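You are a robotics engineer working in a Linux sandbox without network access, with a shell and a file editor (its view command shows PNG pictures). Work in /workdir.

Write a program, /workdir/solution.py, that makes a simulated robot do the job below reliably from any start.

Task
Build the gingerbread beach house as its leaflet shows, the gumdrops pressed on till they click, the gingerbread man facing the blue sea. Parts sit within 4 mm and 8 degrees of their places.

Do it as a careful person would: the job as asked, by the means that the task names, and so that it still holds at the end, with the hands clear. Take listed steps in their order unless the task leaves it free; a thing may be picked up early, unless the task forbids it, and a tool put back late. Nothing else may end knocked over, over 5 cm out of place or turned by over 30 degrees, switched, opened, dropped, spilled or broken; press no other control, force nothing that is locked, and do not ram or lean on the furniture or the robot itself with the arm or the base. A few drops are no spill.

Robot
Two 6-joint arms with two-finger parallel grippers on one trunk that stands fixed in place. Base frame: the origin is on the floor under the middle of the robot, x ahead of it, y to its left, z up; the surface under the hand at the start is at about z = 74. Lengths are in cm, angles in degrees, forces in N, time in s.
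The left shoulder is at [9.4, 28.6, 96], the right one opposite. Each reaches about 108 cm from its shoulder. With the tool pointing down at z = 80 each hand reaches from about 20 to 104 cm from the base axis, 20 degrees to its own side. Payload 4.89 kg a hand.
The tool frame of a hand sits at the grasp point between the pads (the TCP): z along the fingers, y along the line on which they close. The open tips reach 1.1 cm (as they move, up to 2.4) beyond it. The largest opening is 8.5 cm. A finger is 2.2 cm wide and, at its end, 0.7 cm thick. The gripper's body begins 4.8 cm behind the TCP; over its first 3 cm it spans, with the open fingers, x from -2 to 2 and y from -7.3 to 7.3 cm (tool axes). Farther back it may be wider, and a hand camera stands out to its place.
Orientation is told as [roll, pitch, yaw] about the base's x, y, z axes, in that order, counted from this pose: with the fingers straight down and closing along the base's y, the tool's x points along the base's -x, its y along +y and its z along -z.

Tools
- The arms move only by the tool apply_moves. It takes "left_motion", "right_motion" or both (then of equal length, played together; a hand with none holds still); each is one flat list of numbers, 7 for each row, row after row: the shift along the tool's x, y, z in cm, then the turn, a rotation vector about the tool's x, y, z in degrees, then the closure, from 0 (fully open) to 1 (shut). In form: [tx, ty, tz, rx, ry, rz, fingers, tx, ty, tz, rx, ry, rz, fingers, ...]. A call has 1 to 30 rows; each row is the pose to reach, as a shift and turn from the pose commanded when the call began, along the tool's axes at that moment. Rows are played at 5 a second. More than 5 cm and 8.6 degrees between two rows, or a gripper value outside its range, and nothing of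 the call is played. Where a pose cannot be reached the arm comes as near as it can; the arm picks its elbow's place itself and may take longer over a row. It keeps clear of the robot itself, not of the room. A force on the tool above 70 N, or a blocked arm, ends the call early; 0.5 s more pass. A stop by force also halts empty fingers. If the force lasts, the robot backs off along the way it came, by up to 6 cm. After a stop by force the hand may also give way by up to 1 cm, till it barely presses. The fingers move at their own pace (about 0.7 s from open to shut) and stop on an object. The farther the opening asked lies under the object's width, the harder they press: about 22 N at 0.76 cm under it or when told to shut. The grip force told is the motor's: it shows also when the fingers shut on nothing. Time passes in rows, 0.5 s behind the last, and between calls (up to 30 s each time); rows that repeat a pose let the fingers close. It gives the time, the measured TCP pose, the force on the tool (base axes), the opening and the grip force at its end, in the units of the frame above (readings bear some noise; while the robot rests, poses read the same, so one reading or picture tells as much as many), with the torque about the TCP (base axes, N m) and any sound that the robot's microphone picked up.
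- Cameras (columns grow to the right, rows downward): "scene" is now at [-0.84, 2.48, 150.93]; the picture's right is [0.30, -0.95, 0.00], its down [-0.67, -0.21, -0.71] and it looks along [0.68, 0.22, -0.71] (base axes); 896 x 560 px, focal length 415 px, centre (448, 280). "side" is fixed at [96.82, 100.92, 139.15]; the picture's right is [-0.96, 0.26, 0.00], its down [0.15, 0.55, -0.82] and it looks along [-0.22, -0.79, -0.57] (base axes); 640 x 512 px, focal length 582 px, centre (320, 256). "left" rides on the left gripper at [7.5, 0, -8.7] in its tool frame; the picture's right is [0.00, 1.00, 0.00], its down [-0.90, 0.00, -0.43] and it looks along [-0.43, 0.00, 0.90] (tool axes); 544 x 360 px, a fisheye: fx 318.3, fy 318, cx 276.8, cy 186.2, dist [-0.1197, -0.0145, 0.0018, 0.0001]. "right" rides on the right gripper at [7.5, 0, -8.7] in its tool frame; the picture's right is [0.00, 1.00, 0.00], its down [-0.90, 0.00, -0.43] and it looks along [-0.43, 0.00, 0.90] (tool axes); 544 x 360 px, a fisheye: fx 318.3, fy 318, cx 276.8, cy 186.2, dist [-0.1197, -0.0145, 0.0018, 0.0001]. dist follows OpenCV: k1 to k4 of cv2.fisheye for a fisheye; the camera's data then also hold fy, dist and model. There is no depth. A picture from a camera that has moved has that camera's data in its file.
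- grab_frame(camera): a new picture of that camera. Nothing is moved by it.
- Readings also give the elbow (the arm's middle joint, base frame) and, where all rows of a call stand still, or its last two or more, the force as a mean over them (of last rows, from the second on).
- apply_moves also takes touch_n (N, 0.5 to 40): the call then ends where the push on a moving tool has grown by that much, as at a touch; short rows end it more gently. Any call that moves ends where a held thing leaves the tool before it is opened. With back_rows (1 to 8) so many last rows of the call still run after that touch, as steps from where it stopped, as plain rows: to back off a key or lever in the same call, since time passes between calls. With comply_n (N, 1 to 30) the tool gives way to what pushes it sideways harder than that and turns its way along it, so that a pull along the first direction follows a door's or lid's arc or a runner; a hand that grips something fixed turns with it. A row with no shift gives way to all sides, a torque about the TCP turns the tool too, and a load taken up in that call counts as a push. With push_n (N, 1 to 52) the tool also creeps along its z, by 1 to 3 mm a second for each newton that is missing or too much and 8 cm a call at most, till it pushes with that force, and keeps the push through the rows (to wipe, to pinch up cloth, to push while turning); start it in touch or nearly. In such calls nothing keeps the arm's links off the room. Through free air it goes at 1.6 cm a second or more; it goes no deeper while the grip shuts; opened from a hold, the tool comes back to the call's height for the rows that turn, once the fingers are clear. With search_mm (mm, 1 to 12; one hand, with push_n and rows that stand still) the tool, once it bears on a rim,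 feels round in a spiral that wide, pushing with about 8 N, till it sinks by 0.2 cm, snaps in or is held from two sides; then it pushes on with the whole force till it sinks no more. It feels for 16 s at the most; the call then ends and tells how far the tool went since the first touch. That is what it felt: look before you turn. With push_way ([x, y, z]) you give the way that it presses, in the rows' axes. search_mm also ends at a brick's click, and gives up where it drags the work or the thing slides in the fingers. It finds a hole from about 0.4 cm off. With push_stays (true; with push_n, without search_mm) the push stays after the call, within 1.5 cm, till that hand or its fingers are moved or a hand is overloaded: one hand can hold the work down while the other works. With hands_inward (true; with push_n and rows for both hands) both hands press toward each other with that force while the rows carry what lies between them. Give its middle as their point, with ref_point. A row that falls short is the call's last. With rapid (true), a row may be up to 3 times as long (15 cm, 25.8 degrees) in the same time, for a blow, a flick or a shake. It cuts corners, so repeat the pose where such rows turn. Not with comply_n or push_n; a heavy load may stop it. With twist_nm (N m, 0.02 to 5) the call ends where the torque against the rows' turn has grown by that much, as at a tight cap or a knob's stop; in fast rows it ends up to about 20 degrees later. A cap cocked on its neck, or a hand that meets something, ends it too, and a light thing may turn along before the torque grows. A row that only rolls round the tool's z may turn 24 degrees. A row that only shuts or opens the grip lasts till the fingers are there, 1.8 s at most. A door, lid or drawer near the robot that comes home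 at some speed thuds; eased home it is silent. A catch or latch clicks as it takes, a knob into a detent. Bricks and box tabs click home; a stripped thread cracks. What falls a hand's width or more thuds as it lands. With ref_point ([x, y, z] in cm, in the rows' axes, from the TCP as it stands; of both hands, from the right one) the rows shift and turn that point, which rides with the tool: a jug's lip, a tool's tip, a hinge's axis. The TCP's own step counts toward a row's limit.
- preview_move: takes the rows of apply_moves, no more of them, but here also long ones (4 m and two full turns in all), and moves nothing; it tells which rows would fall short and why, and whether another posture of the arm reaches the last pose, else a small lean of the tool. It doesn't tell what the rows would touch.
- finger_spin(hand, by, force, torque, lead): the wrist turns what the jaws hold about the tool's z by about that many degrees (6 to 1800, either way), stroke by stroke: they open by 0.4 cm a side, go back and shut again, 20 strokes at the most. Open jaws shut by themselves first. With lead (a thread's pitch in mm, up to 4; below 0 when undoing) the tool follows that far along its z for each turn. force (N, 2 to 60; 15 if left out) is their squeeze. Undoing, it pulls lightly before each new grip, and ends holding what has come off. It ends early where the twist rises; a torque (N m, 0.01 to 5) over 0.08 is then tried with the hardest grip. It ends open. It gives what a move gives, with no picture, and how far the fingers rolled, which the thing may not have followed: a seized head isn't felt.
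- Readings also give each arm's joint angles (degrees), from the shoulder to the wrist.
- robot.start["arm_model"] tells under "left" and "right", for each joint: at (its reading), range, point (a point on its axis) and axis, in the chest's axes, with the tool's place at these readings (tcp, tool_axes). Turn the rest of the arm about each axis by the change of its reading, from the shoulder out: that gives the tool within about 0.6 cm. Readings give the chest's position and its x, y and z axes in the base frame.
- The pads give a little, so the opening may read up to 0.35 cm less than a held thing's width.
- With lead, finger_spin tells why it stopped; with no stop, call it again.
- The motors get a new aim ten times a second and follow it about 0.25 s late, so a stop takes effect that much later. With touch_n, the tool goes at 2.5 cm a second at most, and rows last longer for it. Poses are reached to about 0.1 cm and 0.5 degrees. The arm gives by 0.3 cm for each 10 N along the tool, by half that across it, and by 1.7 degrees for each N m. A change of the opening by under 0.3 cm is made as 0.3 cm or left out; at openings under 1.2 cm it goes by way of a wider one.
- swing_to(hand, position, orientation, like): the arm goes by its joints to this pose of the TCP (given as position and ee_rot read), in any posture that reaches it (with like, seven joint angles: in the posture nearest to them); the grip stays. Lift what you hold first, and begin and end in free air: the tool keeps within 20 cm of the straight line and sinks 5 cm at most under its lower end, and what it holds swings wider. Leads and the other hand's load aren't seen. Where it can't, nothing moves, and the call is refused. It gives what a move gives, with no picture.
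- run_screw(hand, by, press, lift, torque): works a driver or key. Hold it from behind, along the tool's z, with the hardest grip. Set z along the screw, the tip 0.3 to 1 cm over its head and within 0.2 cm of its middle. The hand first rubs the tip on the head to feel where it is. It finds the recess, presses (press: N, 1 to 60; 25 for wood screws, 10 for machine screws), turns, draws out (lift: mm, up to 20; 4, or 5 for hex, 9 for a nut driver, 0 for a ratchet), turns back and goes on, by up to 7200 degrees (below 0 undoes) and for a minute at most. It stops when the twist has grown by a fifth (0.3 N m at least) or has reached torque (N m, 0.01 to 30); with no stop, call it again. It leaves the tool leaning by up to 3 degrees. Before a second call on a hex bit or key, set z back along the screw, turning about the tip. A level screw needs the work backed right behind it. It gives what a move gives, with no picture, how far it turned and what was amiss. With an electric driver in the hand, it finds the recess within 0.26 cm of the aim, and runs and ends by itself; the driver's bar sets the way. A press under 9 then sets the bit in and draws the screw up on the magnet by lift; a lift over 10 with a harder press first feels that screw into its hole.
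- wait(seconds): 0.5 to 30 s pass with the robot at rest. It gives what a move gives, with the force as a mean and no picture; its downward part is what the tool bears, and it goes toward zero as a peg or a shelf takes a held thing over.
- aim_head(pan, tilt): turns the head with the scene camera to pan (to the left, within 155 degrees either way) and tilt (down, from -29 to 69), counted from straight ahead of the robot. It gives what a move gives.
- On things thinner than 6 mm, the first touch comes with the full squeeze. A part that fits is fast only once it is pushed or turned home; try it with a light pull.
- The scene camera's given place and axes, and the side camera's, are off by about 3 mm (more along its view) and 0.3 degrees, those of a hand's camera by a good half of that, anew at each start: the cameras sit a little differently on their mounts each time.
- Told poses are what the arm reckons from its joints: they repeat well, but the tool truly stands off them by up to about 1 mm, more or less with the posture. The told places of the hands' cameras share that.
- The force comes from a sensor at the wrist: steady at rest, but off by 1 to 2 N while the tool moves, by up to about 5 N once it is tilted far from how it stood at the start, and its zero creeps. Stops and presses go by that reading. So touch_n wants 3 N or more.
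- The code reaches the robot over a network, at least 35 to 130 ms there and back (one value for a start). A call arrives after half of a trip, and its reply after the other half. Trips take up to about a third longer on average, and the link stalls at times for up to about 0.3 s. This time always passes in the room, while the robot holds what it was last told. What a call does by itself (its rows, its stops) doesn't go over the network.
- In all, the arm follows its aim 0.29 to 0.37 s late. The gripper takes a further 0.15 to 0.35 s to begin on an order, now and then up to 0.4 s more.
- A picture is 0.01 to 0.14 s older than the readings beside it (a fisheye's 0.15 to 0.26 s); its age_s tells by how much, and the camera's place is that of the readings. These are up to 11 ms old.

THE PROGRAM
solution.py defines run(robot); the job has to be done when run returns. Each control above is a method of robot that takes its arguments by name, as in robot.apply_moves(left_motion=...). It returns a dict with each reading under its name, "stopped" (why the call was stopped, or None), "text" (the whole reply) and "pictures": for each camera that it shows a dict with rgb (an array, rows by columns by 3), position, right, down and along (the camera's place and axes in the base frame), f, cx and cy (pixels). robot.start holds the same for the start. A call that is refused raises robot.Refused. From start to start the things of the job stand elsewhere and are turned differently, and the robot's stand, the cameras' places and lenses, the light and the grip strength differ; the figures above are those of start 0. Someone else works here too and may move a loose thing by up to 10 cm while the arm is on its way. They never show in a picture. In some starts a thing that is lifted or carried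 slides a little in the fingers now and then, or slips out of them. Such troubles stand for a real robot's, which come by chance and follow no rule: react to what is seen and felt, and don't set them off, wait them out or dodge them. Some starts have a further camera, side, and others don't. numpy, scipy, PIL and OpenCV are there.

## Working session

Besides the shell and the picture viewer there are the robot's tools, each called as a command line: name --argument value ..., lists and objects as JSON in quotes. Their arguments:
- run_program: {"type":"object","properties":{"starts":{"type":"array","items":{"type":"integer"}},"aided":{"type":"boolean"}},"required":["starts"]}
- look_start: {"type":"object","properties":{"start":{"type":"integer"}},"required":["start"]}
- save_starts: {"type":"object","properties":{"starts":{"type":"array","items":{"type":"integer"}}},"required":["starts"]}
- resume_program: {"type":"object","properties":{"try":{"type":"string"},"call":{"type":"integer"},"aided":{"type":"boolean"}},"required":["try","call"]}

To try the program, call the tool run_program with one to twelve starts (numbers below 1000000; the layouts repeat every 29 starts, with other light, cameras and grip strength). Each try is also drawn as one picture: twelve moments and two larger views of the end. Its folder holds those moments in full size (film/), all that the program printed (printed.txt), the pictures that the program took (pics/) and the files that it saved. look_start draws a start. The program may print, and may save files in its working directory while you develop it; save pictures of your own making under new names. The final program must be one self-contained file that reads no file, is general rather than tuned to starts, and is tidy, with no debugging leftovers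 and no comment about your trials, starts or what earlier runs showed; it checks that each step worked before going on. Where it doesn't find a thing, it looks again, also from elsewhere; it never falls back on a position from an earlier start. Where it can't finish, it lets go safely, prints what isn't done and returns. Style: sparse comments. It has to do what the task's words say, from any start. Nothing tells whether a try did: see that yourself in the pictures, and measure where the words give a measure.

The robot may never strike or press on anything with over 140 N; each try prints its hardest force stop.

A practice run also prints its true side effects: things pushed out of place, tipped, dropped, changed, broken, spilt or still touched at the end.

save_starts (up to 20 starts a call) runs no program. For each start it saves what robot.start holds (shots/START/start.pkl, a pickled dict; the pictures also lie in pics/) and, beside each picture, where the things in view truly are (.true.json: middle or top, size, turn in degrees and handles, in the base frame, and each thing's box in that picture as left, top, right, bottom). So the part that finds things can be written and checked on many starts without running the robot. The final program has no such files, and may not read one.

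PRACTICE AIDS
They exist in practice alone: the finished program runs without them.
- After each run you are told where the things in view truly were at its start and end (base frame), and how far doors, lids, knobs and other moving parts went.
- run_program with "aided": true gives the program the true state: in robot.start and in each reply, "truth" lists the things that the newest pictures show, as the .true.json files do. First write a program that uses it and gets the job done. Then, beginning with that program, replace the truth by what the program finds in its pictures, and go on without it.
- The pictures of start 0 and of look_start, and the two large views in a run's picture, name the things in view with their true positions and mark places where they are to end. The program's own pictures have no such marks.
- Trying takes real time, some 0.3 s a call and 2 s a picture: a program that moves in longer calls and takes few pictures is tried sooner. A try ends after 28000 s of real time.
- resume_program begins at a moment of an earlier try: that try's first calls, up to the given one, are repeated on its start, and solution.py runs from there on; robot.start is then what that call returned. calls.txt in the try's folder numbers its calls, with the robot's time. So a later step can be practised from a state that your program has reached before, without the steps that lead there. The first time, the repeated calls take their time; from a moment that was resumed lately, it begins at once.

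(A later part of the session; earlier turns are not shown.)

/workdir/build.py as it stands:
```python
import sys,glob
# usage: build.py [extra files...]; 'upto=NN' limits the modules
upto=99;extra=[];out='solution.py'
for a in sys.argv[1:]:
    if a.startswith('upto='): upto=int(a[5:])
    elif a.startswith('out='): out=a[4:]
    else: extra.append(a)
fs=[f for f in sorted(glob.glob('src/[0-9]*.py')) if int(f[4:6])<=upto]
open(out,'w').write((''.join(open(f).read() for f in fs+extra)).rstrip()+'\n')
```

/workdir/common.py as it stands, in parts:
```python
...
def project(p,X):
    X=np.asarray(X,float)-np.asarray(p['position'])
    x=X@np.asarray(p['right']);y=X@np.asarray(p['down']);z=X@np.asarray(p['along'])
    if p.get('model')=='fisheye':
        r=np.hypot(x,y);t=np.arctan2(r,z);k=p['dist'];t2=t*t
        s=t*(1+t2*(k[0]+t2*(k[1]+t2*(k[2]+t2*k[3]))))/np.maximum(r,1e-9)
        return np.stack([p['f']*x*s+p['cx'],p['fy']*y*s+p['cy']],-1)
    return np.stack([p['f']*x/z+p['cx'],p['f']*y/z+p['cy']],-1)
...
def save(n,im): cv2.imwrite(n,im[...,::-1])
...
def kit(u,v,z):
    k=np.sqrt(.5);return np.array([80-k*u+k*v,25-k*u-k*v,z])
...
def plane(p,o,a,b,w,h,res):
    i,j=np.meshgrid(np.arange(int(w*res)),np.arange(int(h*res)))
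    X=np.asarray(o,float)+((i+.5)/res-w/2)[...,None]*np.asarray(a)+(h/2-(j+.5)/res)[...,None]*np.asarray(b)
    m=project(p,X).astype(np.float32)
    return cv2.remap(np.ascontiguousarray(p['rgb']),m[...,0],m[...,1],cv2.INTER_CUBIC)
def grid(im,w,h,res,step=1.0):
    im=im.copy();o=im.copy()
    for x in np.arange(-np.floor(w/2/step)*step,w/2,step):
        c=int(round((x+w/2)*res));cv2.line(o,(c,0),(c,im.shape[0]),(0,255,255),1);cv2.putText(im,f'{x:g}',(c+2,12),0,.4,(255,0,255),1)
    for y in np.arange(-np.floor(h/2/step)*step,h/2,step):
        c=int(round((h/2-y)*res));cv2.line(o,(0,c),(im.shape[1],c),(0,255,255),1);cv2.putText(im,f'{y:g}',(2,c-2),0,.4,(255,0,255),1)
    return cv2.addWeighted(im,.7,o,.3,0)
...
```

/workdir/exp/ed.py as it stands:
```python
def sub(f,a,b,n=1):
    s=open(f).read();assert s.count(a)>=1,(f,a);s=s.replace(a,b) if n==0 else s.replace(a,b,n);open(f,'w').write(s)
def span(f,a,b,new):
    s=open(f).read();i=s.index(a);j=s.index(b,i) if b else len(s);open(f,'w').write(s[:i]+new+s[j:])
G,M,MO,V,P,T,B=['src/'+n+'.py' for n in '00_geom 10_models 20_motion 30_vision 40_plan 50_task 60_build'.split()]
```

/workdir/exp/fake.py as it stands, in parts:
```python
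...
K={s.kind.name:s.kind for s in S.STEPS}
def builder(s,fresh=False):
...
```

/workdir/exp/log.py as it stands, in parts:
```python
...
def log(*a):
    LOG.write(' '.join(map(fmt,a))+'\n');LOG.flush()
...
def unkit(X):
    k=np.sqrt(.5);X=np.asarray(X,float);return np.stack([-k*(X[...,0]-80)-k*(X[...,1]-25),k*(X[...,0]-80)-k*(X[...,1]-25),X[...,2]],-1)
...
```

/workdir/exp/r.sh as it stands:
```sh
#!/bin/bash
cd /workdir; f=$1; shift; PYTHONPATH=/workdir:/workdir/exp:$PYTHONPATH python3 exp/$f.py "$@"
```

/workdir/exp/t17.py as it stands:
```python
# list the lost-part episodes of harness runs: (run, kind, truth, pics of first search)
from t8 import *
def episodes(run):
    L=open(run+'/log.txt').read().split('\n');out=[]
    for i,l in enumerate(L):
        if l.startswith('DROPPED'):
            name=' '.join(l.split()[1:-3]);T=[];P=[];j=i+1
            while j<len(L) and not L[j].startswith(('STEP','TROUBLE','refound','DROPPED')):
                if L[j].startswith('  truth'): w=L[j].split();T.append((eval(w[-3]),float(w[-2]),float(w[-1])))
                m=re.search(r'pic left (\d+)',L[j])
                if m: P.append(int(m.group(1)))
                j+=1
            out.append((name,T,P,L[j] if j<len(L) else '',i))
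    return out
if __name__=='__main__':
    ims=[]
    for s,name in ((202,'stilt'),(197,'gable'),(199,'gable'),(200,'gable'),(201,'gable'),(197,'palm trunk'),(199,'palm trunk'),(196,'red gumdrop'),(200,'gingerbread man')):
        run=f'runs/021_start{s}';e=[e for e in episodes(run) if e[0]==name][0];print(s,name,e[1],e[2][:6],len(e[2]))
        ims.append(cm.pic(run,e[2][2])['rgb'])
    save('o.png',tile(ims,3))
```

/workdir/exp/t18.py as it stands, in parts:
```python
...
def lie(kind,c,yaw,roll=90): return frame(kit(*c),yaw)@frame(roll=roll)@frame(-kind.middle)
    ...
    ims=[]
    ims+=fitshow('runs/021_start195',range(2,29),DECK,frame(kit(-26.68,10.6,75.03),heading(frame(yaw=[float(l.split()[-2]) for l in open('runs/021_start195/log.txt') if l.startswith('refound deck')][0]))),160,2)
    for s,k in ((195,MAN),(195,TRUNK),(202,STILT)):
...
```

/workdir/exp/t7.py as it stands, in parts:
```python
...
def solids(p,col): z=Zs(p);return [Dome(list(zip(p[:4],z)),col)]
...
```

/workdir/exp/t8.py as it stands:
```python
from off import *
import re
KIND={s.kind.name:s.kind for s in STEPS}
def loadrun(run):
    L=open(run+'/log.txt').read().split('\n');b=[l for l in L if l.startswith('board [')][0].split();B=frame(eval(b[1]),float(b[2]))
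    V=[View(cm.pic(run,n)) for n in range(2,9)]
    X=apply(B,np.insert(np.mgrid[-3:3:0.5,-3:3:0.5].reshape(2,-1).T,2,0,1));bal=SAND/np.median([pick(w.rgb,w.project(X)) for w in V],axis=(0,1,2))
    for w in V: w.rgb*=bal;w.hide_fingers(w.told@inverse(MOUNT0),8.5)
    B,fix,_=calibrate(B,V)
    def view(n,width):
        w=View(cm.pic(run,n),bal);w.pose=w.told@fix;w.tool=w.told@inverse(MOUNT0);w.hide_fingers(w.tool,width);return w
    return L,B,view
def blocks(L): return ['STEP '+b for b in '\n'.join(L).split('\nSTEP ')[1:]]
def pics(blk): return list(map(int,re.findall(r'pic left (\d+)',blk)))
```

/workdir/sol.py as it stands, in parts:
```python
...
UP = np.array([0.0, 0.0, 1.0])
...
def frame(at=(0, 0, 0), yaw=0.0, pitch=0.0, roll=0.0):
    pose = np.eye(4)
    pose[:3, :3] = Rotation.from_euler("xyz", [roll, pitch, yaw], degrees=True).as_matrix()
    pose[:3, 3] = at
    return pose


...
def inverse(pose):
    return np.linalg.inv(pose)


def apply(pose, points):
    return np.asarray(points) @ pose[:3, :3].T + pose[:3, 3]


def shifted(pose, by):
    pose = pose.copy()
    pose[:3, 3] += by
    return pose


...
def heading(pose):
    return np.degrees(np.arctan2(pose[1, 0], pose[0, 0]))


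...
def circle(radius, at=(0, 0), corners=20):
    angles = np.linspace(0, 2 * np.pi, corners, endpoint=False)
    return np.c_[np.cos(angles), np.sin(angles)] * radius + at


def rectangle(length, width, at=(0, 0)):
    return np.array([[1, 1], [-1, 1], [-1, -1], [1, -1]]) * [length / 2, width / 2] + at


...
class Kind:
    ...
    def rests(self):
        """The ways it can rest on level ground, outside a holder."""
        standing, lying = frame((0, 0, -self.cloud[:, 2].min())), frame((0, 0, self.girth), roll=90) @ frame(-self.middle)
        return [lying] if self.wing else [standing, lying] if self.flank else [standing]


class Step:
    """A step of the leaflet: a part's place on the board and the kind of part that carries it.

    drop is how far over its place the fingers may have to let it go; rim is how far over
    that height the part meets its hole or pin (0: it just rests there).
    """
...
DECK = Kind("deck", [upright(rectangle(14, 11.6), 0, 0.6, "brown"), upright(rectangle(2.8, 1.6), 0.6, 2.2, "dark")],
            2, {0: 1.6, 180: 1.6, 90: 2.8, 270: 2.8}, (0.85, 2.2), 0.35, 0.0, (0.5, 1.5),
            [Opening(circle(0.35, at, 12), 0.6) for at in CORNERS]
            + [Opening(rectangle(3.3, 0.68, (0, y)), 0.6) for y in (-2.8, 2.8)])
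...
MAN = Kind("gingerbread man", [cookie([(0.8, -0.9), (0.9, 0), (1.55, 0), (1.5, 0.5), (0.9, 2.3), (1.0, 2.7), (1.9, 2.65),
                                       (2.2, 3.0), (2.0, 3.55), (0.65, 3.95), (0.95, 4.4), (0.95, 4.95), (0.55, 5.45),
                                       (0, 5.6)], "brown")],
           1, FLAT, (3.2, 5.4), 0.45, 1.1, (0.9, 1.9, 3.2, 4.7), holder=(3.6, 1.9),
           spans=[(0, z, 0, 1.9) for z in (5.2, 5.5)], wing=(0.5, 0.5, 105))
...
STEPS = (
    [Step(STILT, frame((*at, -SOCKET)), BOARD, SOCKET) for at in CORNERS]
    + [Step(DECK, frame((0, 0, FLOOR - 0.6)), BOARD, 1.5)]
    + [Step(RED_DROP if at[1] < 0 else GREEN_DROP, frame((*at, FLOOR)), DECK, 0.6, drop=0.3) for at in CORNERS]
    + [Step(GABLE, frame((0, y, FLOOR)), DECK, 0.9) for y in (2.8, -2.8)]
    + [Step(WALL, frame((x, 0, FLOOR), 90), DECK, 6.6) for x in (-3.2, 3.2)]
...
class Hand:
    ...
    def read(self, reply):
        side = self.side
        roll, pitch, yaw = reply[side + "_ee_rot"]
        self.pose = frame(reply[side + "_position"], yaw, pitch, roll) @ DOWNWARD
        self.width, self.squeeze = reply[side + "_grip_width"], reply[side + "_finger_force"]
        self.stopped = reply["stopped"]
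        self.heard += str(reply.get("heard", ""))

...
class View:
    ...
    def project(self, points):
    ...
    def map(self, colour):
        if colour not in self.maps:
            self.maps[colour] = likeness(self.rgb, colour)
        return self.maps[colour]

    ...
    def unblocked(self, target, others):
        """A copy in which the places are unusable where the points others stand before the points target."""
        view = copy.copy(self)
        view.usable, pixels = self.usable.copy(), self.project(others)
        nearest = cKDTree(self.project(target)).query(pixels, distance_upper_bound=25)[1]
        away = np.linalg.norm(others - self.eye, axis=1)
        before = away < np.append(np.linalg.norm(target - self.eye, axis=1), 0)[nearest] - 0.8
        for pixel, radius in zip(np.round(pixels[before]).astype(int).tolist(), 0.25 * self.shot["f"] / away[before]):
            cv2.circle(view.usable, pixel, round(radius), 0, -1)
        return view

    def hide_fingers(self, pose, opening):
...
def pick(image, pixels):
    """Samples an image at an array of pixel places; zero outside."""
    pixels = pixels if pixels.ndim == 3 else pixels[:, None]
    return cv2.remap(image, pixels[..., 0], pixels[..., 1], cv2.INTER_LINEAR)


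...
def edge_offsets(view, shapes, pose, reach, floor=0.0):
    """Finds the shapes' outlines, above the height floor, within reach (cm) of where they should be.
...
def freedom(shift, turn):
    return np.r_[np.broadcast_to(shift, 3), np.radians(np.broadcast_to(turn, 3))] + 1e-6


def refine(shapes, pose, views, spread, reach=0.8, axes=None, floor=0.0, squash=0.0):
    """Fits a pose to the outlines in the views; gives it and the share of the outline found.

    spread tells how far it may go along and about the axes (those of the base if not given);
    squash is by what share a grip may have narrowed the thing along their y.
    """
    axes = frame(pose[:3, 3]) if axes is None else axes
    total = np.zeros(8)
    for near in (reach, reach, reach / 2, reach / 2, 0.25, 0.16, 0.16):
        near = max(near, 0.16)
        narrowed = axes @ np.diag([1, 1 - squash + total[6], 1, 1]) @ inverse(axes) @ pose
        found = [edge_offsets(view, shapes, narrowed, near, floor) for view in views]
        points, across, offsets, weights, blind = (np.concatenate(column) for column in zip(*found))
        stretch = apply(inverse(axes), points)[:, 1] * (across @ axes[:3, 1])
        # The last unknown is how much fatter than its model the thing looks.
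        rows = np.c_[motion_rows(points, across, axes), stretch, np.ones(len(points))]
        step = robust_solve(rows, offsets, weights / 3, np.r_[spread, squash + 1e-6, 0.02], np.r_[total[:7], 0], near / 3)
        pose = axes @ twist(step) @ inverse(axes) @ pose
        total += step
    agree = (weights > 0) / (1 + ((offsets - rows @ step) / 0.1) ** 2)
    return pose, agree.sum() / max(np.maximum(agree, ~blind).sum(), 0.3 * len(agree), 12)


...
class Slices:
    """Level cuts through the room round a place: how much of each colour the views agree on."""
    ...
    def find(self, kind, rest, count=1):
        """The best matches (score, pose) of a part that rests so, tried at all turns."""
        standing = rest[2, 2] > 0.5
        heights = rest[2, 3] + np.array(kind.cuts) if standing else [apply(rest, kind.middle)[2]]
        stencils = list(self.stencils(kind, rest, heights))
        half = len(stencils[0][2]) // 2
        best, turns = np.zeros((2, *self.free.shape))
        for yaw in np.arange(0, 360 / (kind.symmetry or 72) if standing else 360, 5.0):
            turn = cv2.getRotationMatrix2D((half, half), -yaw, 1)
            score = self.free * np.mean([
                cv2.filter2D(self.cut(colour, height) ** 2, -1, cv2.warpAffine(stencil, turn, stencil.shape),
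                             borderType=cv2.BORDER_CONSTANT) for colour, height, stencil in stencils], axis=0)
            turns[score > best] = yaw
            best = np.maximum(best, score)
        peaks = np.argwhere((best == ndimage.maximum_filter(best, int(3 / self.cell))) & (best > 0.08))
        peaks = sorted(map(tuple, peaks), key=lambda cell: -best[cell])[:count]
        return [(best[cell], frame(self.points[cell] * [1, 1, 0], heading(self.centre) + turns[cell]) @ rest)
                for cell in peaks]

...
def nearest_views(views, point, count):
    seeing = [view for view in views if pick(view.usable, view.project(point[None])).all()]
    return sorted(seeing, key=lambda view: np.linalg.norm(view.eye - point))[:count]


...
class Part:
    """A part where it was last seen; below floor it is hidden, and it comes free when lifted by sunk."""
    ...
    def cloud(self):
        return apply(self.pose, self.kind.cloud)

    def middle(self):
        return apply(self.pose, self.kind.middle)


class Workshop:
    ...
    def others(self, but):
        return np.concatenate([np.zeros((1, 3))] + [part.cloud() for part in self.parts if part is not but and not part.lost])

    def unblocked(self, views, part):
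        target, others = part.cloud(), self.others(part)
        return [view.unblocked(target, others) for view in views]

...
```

View /workdir/o.png

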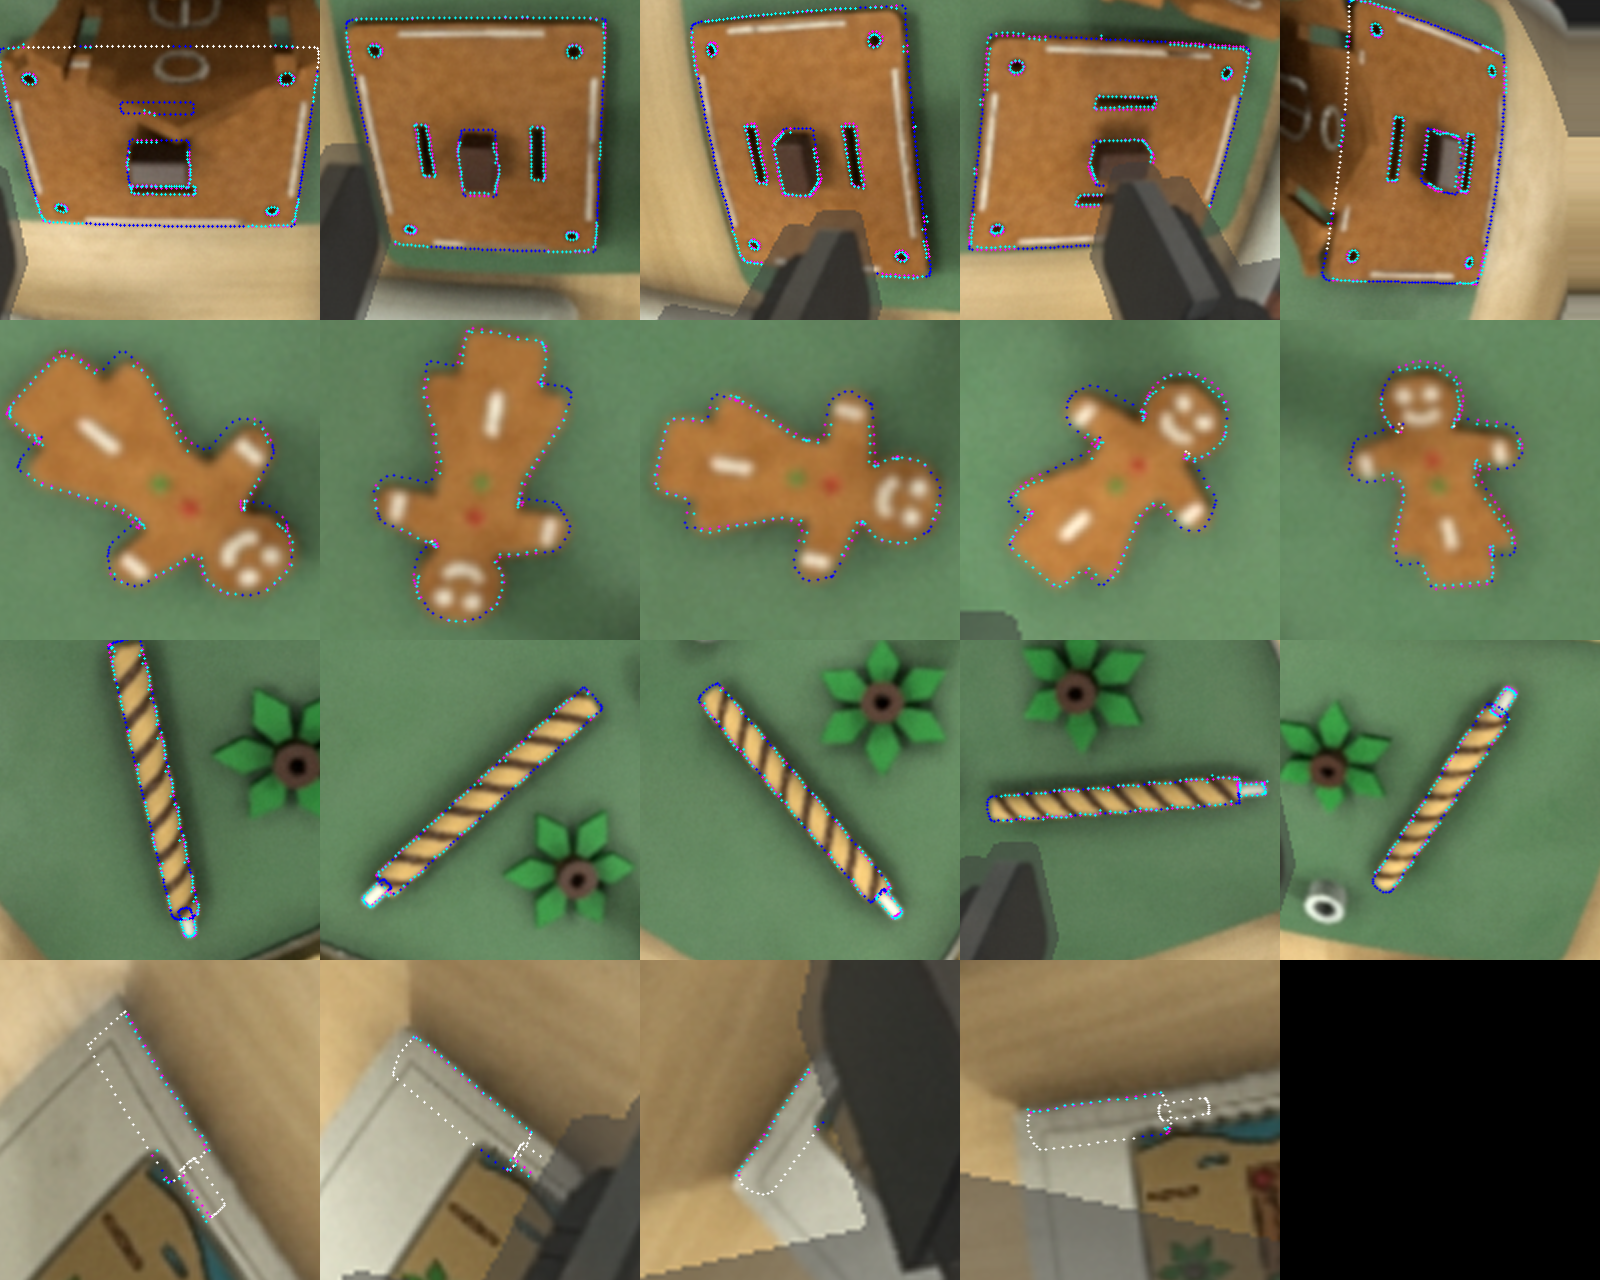

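```bash
cd /workdir && cat > exp/t19.py <<'E'
from t18 import *
from common import plane,grid
run='runs/021_start195';L,B,view=loadrun(run)
def cam(v):
    q=dict(v.shot);q['position']=v.eye;q['right'],q['down'],q['along']=v.pose[:3,:3].T;q['rgb']=np.clip(v.rgb,0,255).astype(np.uint8);return q
e=[e for e in episodes(run) if e[0]==MAN.name][0];V=[view(i,8.5) for i in e[2]]
G=[lie(MAN,[20.99,0.86,75.15],a) for a in range(0,360,10)];g=max(G,key=lambda g:refine(MAN.shapes,g,V[:3],freedom(.3,5),.5,frame(apply(g,MAN.middle)))[1])
p=refine(MAN.shapes,g,V,freedom(.5,5),.5,frame(apply(g,MAN.middle)))[0]
ims=[]
for y in (0.3,):
    im=np.mean([plane(cam(v),apply(p,(0,y,2.4)),p[:3,0],p[:3,2],6,8,100) for v in V],0).astype(np.uint8)
    im=grid(im,6,8,100,.5);o=MAN.solids[0].rings[0]
    cv2.polylines(im,[np.c_[(o[:,0]+3)*100,(4-(o[:,2]-2.4))*100].astype(np.int32)],True,(255,0,255),1);ims.append(im)
print(p[2])
V=nearest_views([view(i,8.5) for i in range(2,29)],kit(-26.68,10.6,75.03),7)
p=frame(kit(-26.68,10.6,75.03),[float(l.split()[-2]) for l in L if l.startswith('refound deck')][0]);p=refine(DECK.shapes,p,V,freedom(.5,1),.5)[0];print(p[2])
v=V[1];im=plane(cam(v),apply(p,(0,0,.6)),p[:3,0],p[:3,1],16,16,50);print(apply(inverse(p),v.eye))
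cv2.rectangle(im,(50,110),(750,690),(255,0,255),1);ims.append(im)
save('o.png',np.hstack(ims))
for v in V[:5]:
    X,m,s,w,bl=edge_offsets(v,DECK.solids[:1],p,.6);Y=apply(inverse(p),X);out=[]
    for ax,sg,lim in ((0,1,6.99),(0,-1,6.99),(1,1,5.79),(1,-1,5.79)):
        k=(Y[:,ax]*sg>lim);kk=k&(w>0);out.append((int(k.sum()),int(kk.sum()),round(float(np.median(Y[k,2])),1) if k.any() else None,round(float(np.median(s[kk])),2) if kk.any() else None))
    print(apply(inverse(p),v.eye).round(),out)
E
exp/r.sh t19
```

```text
[ 0.01388815  0.99924495 -0.03628559 75.11589361]
[-0.00478938  0.00184236  0.99998683 75.02431561]
[19.12371276 -4.30252674 24.66551781]
[ -3. -22.  22.] [(51, 51, 0.6, -0.45), (51, 45, 0.6, -0.55), (58, 56, 0.6, -0.37), (64, 24, -0.0, -0.03)]
[19. -4. 25.] [(53, 52, -0.0, 0.02), (47, 46, 0.6, -0.39), (30, 30, 0.6, -0.45), (60, 57, 0.6, -0.58)]
[ 13. -13.  26.] [(50, 49, -0.0, 0.0), (21, 21, 0.6, 0.07), (60, 59, 0.6, -0.33), (60, 39, -0.0, -0.2)]
[ 11. -15.  26.] [(49, 25, -0.0, -0.1), (41, 40, 0.6, -0.52), (30, 28, 0.6, -0.53), (59, 36, -0.0, -0.12)]
[ -5. -20.  26.] [(48, 48, 0.6, -0.48), (48, 48, 0.6, -0.5), (54, 49, 0.6, -0.35), (60, 29, -0.0, 0.06)]
```

View /workdir/o.png

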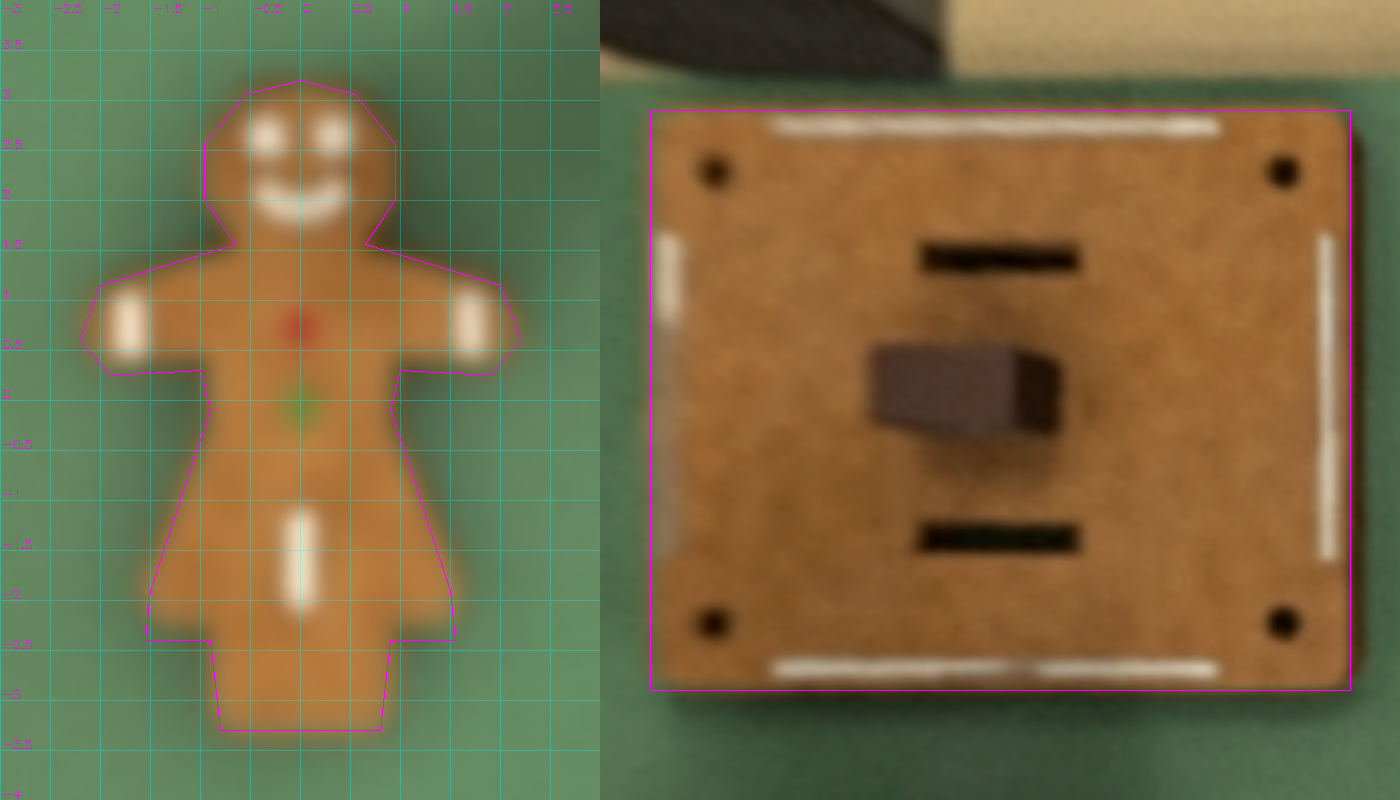

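```bash
cd /workdir && cat > exp/epi.py <<'E'
# replay of harness episodes: state at the drop + views
from fake import *
from t17 import episodes
from collections import Counter
def state_at(s,run,line):
    b=builder(s);L=open(run+'/log.txt').read().split('\n')[:line];b.misfits=Counter()
    if not any(p.kind is DECK for p in b.parts):
        w=[l for l in open(run+'/log.txt') if l.startswith('refound deck')][0].split();b.parts.append(S.Part(DECK,frame(kit(*eval(w[-3])),float(w[-2]))@frame(-DECK.middle),.6,0))
    blks=blocks(L);cur=None
    for blk in blks:
        w=blk.split('\n')[0].split();i=[k for k,x in enumerate(w) if x.startswith('[')][0]
        if w[1]=='drag': continue
        re_=w[1]=='rearrange';name=' '.join(w[2:i] if re_ else w[1:i-1]);k=K[name];at=kit(*eval(w[i]))
        C=[p for p in b.parts if p.kind is k and not p.step]
        if not C: continue
        ref=[p for p in C if p.lost] if min(np.linalg.norm(p.middle()[:2]-at[:2]) for p in C if not p.lost or len(C)==1 or all(q.lost for q in C))>1.5 else []
        p=(ref or sorted(C,key=lambda p:np.linalg.norm(p.middle()[:2]-at[:2])))[0];cur=p
        if 'SETBACK' in blk or re_ or blk is blks[-1]: p.lost=True
        else:
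            st=[t for t in S.STEPS if t.kind is k and not any(q.step is t for q in b.parts)][0];p.step=st;p.pose=b.board@st.place;p.lost=False
    for p in list(b.parts):
        if p.lost and p is not cur: b.parts.remove(p)
    return b,cur
def all_episodes(runs):
    for run in runs:
        s=int(run.split('start')[1])
        for name,T,P,res,line in episodes(run):
            yield s,run,name,T,P,res,line
if __name__=='__main__':
    for s,run,name,T,P,res,line in all_episodes(sorted(glob.glob('runs/021_*'))):
        b,cur=state_at(s,run,line);print(s,name,len(b.parts),sum(bool(p.step) for p in b.parts),cur.kind.name,len(P))
E
time exp/r.sh epi 2>&1 | tail -50
```

```text
195 stilt 20 2 stilt 5
195 red gumdrop 20 8 red gumdrop 5
195 gable 20 9 gable 5
195 palm trunk 20 16 palm trunk 5
195 gingerbread man 20 18 gingerbread man 5
195 surfboard 19 18 surfboard 5
icing [0.37,0.0]
196 stilt 20 2 stilt 5
196 red gumdrop 20 8 red gumdrop 25
196 wall 19 10 wall 5
196 palm trunk 19 15 palm trunk 25
196 gingerbread man 18 15 gingerbread man 5
196 surfboard 18 16 surfboard 5
icing [0.32,0.0]
197 stilt 20 2 stilt 5
197 red gumdrop 20 6 red gumdrop 5
197 gable 20 9 gable 25
197 palm trunk 19 10 palm trunk 25
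197 gingerbread man 18 10 gingerbread man 5
197 surfboard 18 11 surfboard 5
icing [0.35,0.0]
198 stilt 20 0 stilt 5
198 green gumdrop 19 7 green gumdrop 5
198 wall 19 12 wall 5
198 palm trunk 20 16 palm trunk 5
198 gingerbread man 20 18 gingerbread man 5
198 surfboard 19 18 surfboard 5
icing [0.36,0.0]
199 stilt 20 1 stilt 5
199 red gumdrop 20 6 red gumdrop 5
199 gable 20 10 gable 25
199 palm trunk 19 10 palm trunk 25
199 gingerbread man 18 10 gingerbread man 5
199 surfboard 17 10 surfboard 5
icing [0.4,0.0]
200 stilt 20 1 stilt 5
200 green gumdrop 20 7 green gumdrop 5
200 gable 20 9 gable 25
200 palm trunk 18 9 palm trunk 5
200 gingerbread man 18 11 gingerbread man 5
200 surfboard 17 11 surfboard 5
icing [0.38,0.0]
201 stilt 20 3 stilt 5
201 green gumdrop 20 5 green gumdrop 5
201 gable 20 9 gable 25
201 palm trunk 19 10 palm trunk 5
201 gingerbread man 18 10 gingerbread man 5
201 surfboard 18 11 surfboard 5
icing [0.37,0.0]
202 stilt 20 2 stilt 5
real	4m10.232s
user	5m42.401s
sys	0m0.896s
```

```bash
cd /workdir && PYTHONPATH=exp python3 - <<'E'
from ed import *
sub(M,'''        return [lying] if self.wing else [standing, lying] if self.flank else [standing]
''','''        return [lying] if self.wing else [standing, lying] if self.flank else [standing]

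    def tumbles(self):
        """All the ways it might lean or stand on edge, with its lowest point on the ground."""
        poses = [frame(pitch=lean) @ frame(yaw=spin) @ frame(-self.middle) for lean in range(20, 181, 20)
                 for spin in np.arange(0, 360 / max(self.symmetry, 2), 22.5 / np.sin(np.radians(lean - 1))) if self.symmetry or not spin]
        return [shifted(pose, -apply(pose, self.cloud)[:, 2].min() * UP) for pose in poses]
''')
sub(V,'''        view = copy.copy(self)
        view.usable, pixels = self.usable.copy(), self.project(others)
        nearest = cKDTree(self.project(target)).query(pixels, distance_upper_bound=25)[1]
        away = np.linalg.norm(others - self.eye, axis=1)
        before = away < np.append(np.linalg.norm(target - self.eye, axis=1), 0)[nearest] - 0.8
        for pixel, radius in zip(np.round(pixels[before]).astype(int).tolist(), 0.25 * self.shot["f"] / away[before]):
            cv2.circle(view.usable, pixel, round(radius), 0, -1)
        return view
''','''        nearest = cKDTree(self.project(target)).query(self.project(others), distance_upper_bound=25)[1]
        behind = np.append(np.linalg.norm(target - self.eye, axis=1), 0)[nearest]
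        return self.without(others[np.linalg.norm(others - self.eye, axis=1) < behind - 0.8], 0.25)

    def without(self, points, radius):
        """A copy in which balls round the points are unusable."""
        view = copy.copy(self)
        view.usable, sizes = self.usable.copy(), radius * self.shot["f"] / np.linalg.norm(points - self.eye, axis=1)
        for pixel, size in zip(np.round(self.project(points)).astype(int).tolist(), sizes):
            cv2.circle(view.usable, pixel, round(size), 0, -1)
        return view
''')
sub(V,'''        standing = rest[2, 2] > 0.5
        heights = rest[2, 3] + np.array(kind.cuts) if standing else [apply(rest, kind.middle)[2]]
''','''        standing, (low, high) = rest[2, 2] > 0.99, np.percentile(apply(rest, kind.cloud)[:, 2], (0, 100))
        if standing:
            heights = rest[2, 3] + np.array(kind.cuts)
        else:
            heights = np.arange(np.ceil(low + 0.4), high - 0.3, 1 + (high - low) // 5) if high - low > 2.5 else [(low + high) / 2]
''')
sub(V,"np.arange(0, 360 / (kind.symmetry or 72) if standing else 360, 5.0)","np.arange(0, 360 / (kind.symmetry or 72) if standing else 360, 20 * self.cell)")
sub(V,'''def refine(shapes, pose, views, spread, reach=0.8, axes=None, floor=0.0, squash=0.0):''','''def refine(shapes, pose, views, spread, reach=0.8, axes=None, floor=0.0, squash=0.0, telling=0.3):''')
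sub(V,'''    squash is by what share a grip may have narrowed the thing along their y.
''','''    squash is by what share a grip may have narrowed the thing along their y; at least the
    share telling of the outline counts, even where it lies against its own colour.
''')
sub(V,"0.3 * len(agree), 12)","telling * len(agree), 12)")
E
python3 build.py out=sol.py; cat > exp/t20.py <<'E'
from epi import *
for k in K.values(): print(k.name,len(k.tumbles()),end='; ')
print()
want=[(197,'gable'),(199,'gable'),(200,'gable'),(201,'gable'),(197,'palm trunk'),(199,'palm trunk'),(200,'gingerbread man'),(199,'gingerbread man'),(200,'surfboard'),(201,'palm trunk')]
cell=float(sys.argv[1])
for s,run,name,T,P,res,line in all_episodes(sorted(glob.glob('runs/021_*'))):
    if (s,name) not in want: continue
    b,cur=state_at(s,run,line);kind=K[name];L,B,view=loadrun(run);V=[view(i,8.5) for i in P[:5]]
    tr=max(T,key=lambda t:t[2]);X=kit(*tr[0]);spot=np.mean([apply(v.pose,(0,0,28)) for v in V],0)
    col=kind.solids[0].colour
    alike=[p.cloud() for p in b.parts if not p.lost and np.mean([pick(v.map(col),v.project(p.cloud())).mean() for v in V])>.1]
    W=[v.without(np.concatenate(alike+[np.zeros((1,3))]),.4) for v in V]
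    t=time.time();sl=S.Slices(W,frame(spot),44,44,cell)
    M=[m for r in kind.tumbles() for lv in (b.ground-.9,b.ground,b.ground+1.6) for m in sl.find(kind,shifted(r,lv*UP),1)]
    M.sort(key=lambda m:-m[0]);t1=time.time()-t;out=[]
    for sc,pose in M[:12]:
        c=frame(apply(pose,kind.middle));U=b.unblocked(V,S.Part(kind,pose,0,0));p,sh=S.refine(kind.shapes,pose,U,freedom(1,12),1.0,c,telling=.7)
        out.append((round(float(sc),2),round(float(np.linalg.norm(apply(pose,kind.middle)-X)),1),round(float(sh),2),round(float(np.linalg.norm(apply(p,kind.middle)-X)),1),round(np.degrees(np.arccos(p[2,2])))))
    print(s,name,tr,round(t1),round(time.time()-t),len(alike),'\n   ',str(out).replace(' ',''))
E
exp/r.sh t20 0.5
```

```text
stilt 9; deck 49; green gumdrop 9; red gumdrop 9; gable 49; wall 49; roof 49; ridge 49; palm trunk 9; palm top 19; gingerbread man 49; surfboard 49; 
197 gable ([-23.9, 4.1, 80.2], -143.0, 77.0) 16 17 10 
    [(0.22,0.4,0.52,0.1,23),(0.22,1.2,0.52,0.4,30),(0.22,1.6,0.48,1.1,67),(0.21,1.9,0.56,0.7,150),(0.21,0.4,0.5,0.8,80),(0.21,1.5,0.51,0.3,24),(0.21,0.7,0.5,0.2,180),(0.21,1.6,0.49,1.0,39),(0.21,1.3,0.43,0.5,142),(0.21,0.5,0.39,1.3,152),(0.21,0.8,0.26,0.7,16),(0.2,0.9,0.4,1.6,157)]
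197 palm trunk ([14.71, 6.93, 76.5], -68.0, 81.0) 3 4 9 
    [(0.29,21.8,0.24,22.3,82),(0.28,22.5,0.26,23.2,93),(0.25,4.3,0.07,4.0,113),(0.25,21.4,0.27,22.4,85),(0.22,20.2,0.2,20.6,93),(0.21,23.3,0.21,23.3,21),(0.2,23.2,0.19,22.9,21),(0.19,20.9,0.25,20.5,95),(0.19,24.6,0.27,24.8,125),(0.18,23.3,0.22,23.3,66),(0.18,21.0,0.17,21.4,69),(0.18,21.8,0.22,21.5,114)]
199 gable ([-18.03, 3.75, 80.7], -138.0, 37.0) 16 17 13 
    [(0.26,26.7,0.17,27.0,90),(0.26,27.2,0.11,27.2,92),(0.23,25.0,0.24,25.2,50),(0.23,26.4,0.22,26.3,112),(0.23,27.5,0.18,27.1,100),(0.23,28.0,0.12,27.9,73),(0.22,1.0,0.55,0.1,37),(0.22,28.0,0.16,27.0,103),(0.21,27.3,0.21,27.2,117),(0.21,26.4,0.2,25.7,174),(0.21,25.9,0.22,26.2,62),(0.21,25.4,0.17,25.5,40)]
199 palm trunk ([8.7, 13.51, 77.1], 123.0, 90.0) 3 4 11 
    [(0.25,12.6,0.28,12.2,22),(0.24,11.9,0.43,11.4,22),(0.24,0.6,0.32,0.6,91),(0.24,1.7,0.28,1.0,89),(0.23,13.0,0.46,12.9,144),(0.21,25.4,0.15,25.1,98),(0.21,13.0,0.53,12.8,20),(0.2,12.4,0.3,13.1,160),(0.19,12.5,0.19,12.6,157),(0.19,12.5,0.33,12.6,39),(0.18,12.8,0.36,12.8,40),(0.18,12.5,0.21,12.3,140)]
199 gingerbread man ([26.94, -9.55, 75.9], -127.0, 102.0) 11 12 9 
    [(0.62,0.3,0.62,0.1,104),(0.61,0.2,0.62,0.1,104),(0.59,1.1,0.62,0.1,104),(0.58,1.1,0.62,0.1,104),(0.57,0.3,0.61,0.1,104),(0.56,0.8,0.23,1.0,99),(0.55,0.8,0.32,0.4,68),(0.55,0.8,0.33,0.2,79),(0.41,1.7,0.62,0.1,104),(0.41,1.7,0.62,0.1,103),(0.4,2.0,0.29,1.5,67),(0.39,0.5,0.26,0.9,114)]
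200 gable ([-24.61, 0.57, 79.1], -135.0, 30.0) 16 17 10 
    [(0.32,1.5,0.27,1.9,166),(0.31,1.6,0.24,1.7,25),(0.3,1.6,0.26,1.9,165),(0.3,1.9,0.25,2.2,155),(0.3,3.0,0.28,3.4,13),(0.29,1.6,0.26,1.8,166),(0.29,4.2,0.11,4.4,100),(0.28,2.5,0.28,2.3,173),(0.28,2.7,0.25,2.9,172),(0.28,1.9,0.24,1.7,97),(0.28,2.9,0.31,2.5,60),(0.28,3.1,0.35,3.4,82)]
200 gingerbread man ([22.7, -3.46, 76.9], -144.0, 77.0) 11 12 8 
    [(0.39,22.7,0.23,22.3,40),(0.39,22.7,0.23,22.3,40),(0.37,22.7,0.21,22.1,151),(0.36,22.7,0.15,22.8,132),(0.35,22.7,0.23,22.8,27),(0.34,22.9,0.21,22.5,18),(0.34,22.7,0.22,22.2,148),(0.33,22.7,0.21,23.0,172),(0.33,22.7,0.17,22.6,41),(0.33,22.7,0.16,22.6,41),(0.32,22.8,0.11,22.5,101),(0.32,22.9,0.19,22.9,170)]
200 surfboard ([12.87, -5.94, 76.2], -135.0, 86.0) 11 12 0 
    [(0.55,15.3,0.51,15.3,103),(0.55,14.7,0.48,15.0,85),(0.52,15.5,0.4,15.4,101),(0.51,15.3,0.39,15.1,96),(0.51,14.2,0.57,14.7,91),(0.51,14.2,0.58,14.4,88),(0.51,16.6,0.58,15.1,86),(0.49,16.6,0.49,15.5,98),(0.49,16.3,0.48,15.5,101),(0.48,16.2,0.59,15.1,84),(0.48,14.9,0.5,15.0,101),(0.48,15.2,0.47,14.8,84)]
201 gable ([-5.87, 16.19, 78.5], -135.0, 159.0) 16 18 11 
    [(0.24,0.6,0.71,0.1,159),(0.24,1.6,0.69,0.1,159),(0.24,3.7,0.09,3.7,99),(0.24,3.6,0.1,3.8,76),(0.23,1.9,0.33,2.0,118),(0.23,1.3,0.42,1.2,27),(0.23,2.7,0.09,3.5,68),(0.23,2.6,0.07,2.9,98),(0.23,3.0,0.31,1.9,93),(0.23,3.7,0.26,3.2,48),(0.23,4.5,0.24,5.1,40),(0.23,3.1,0.27,1.9,105)]
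201 palm trunk ([21.99, 3.18, 76.2], -43.0, 97.0) 3 4 9 
    [(0.26,17.7,0.37,17.4,44),(0.25,21.9,0.16,22.1,79),(0.25,21.5,0.15,21.9,100),(0.24,17.6,0.36,17.0,137),(0.22,17.2,0.34,17.2,39),(0.21,17.6,0.33,18.4,135),(0.21,21.9,0.17,21.9,84),(0.2,18.0,0.37,18.2,135),(0.2,11.2,0.11,11.2,116),(0.2,23.4,0.26,23.0,56),(0.2,24.0,0.3,23.9,125),(0.2,21.5,0.15,21.5,98)]
```

```bash
cd /workdir && cat > exp/t21.py <<'E'
from t8 import *
import sol as S
runs=sorted(glob.glob('runs/020_*')+glob.glob('runs/021_*'))
for run in runs:
    try: L,B,view=loadrun(run)
    except Exception as e: continue
    V=[view(n,8.5) for n in range(2,29)];out=[]
    for kind,fl in ((DECK,0),(MAN,76.2)):
        f=[l.split() for l in L if l.startswith('found '+kind.name)]
        if not f: continue
        P=frame(kit(*eval(f[0][-3])),float(f[0][-2]));W=nearest_views(V,apply(P,kind.middle),7)
        for col in ('brown','iced'):
            kind.solids[0].colour=col;p,sh=refine(kind.shapes,P,W,freedom((1,1,.5),(.1,.1,5)),.5,frame(apply(P,kind.middle)),fl,telling=.7)
            sc=Slices(V,P,30,30).find(kind,frame((0,0,74.9+kind.stand)))[0][0]
            out.append(f'{sh:.2f} {sc:.2f} z{p[2,3]:.2f} d{np.linalg.norm((p-P)[:2,3]):.2f}')
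    # placed deck
    blk=[b for b in blocks(L) if b.startswith('STEP deck')];end=[l.split() for l in L if l.startswith('END gingerbread deck')]
    if blk and end:
        n=pics(blk[-1])[3:5];W=[view(i,2.8) for i in n];X=kit(*(np.array(eval(end[0][-3]))+[-5.55,9.32,0]));P=B@STEPS[4].place
        for col in ('brown','iced'):
            DECK.solids[0].colour=col;p,sh=refine(DECK.shapes,P,W,freedom(.4,3),.5,frame(apply(P,DECK.middle)),76.49);out.append(f'| {sh:.2f} {np.round(unkit(p[:3,3])[:2]-unkit(X)[:2],2)} {(heading(p)-float(end[0][-2])+90)%180-90:.1f}')
    print(run[-3:],' ; '.join(out))
E
exp/r.sh t21
```

```text
182 0.56 0.42 z74.98 d0.01 ; 0.67 0.42 z74.98 d0.01 ; 0.66 0.54 z75.99 d0.00 ; 0.74 0.56 z75.99 d0.00 ; | 0.72 [-0.17 -0.06] 0.1 ; | 0.74 [-0.17 -0.06] 0.1
186 0.63 0.50 z75.00 d0.00 ; 0.73 0.43 z75.00 d0.01 ; 0.68 0.54 z76.05 d0.00 ; 0.75 0.55 z76.05 d0.01 ; | 0.69 [-0.02  0.03] 0.3 ; | 0.72 [-0.03  0.03] 0.3
187 0.63 0.44 z74.99 d0.00 ; 0.72 0.41 z74.99 d0.02 ; 0.70 0.57 z76.05 d0.01 ; 0.75 0.55 z76.06 d0.01 ; | 0.75 [0.05 0.08] 0.7 ; | 0.76 [0.04 0.08] 0.6
189 0.65 0.43 z75.02 d0.00 ; 0.69 0.46 z75.02 d0.00 ; 0.72 0.59 z76.11 d0.00 ; 0.72 0.54 z76.11 d0.00 ; | 0.78 [-0.11 -0.06] -0.5 ; | 0.77 [-0.12 -0.06] -0.5
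190 0.62 0.55 z75.02 d0.00 ; 0.71 0.56 z74.99 d0.01 ; 0.70 0.55 z76.09 d0.01 ; 0.79 0.56 z76.11 d0.01 ; | 0.70 [ 0.17 -0.08] -0.5 ; | 0.79 [ 0.1  -0.09] -0.2
191 0.55 0.46 z75.03 d0.00 ; 0.65 0.49 z75.00 d0.01 ; 0.66 0.56 z76.08 d0.00 ; 0.70 0.55 z76.07 d0.00 ; | 0.73 [-0.08 -0.06] -0.3 ; | 0.79 [-0.09 -0.06] -0.3
192 0.57 0.48 z74.87 d0.00 ; 0.65 0.52 z74.85 d0.00 ; 0.69 0.54 z75.92 d0.00 ; 0.75 0.53 z75.92 d0.01 ; | 0.74 [-0.13  0.07] 0.1 ; | 0.77 [-0.13  0.07] 0.1
193 0.57 0.46 z74.94 d0.00 ; 0.65 0.42 z74.94 d0.01 ; 0.73 0.58 z76.00 d0.00 ; 0.76 0.58 z76.00 d0.00 ; | 0.74 [0.09 0.13] -0.6 ; | 0.75 [0.1  0.12] -0.7
195 0.66 0.52 z76.06 d0.00 ; 0.73 0.56 z76.06 d0.01
196 0.53 0.49 z74.98 d0.00 ; 0.63 0.47 z74.95 d0.01 ; 0.64 0.52 z76.08 d0.00 ; 0.70 0.56 z76.10 d0.01
197 0.63 0.45 z75.00 d0.01 ; 0.70 0.40 z75.00 d0.00 ; 0.72 0.59 z76.07 d0.00 ; 0.75 0.55 z76.06 d0.01
198 0.62 0.49 z75.05 d0.01 ; 0.71 0.47 z75.05 d0.01 ; 0.69 0.56 z76.07 d0.00 ; 0.77 0.56 z76.07 d0.00
199 0.53 0.46 z74.95 d0.00 ; 0.64 0.50 z74.94 d0.01 ; 0.65 0.53 z76.06 d0.01 ; 0.73 0.57 z76.07 d0.01
200 0.54 0.43 z75.03 d0.00 ; 0.63 0.47 z75.02 d0.01 ; 0.68 0.53 z76.11 d0.00 ; 0.77 0.56 z76.11 d0.01
201 0.56 0.45 z74.99 d0.00 ; 0.65 0.49 z74.98 d0.00 ; 0.68 0.53 z76.06 d0.00 ; 0.78 0.57 z76.06 d0.01
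202 0.58 0.49 z74.98 d0.00 ; 0.66 0.46 z74.98 d0.00 ; 0.70 0.56 z76.09 d0.00 ; 0.77 0.56 z76.10 d0.00
```

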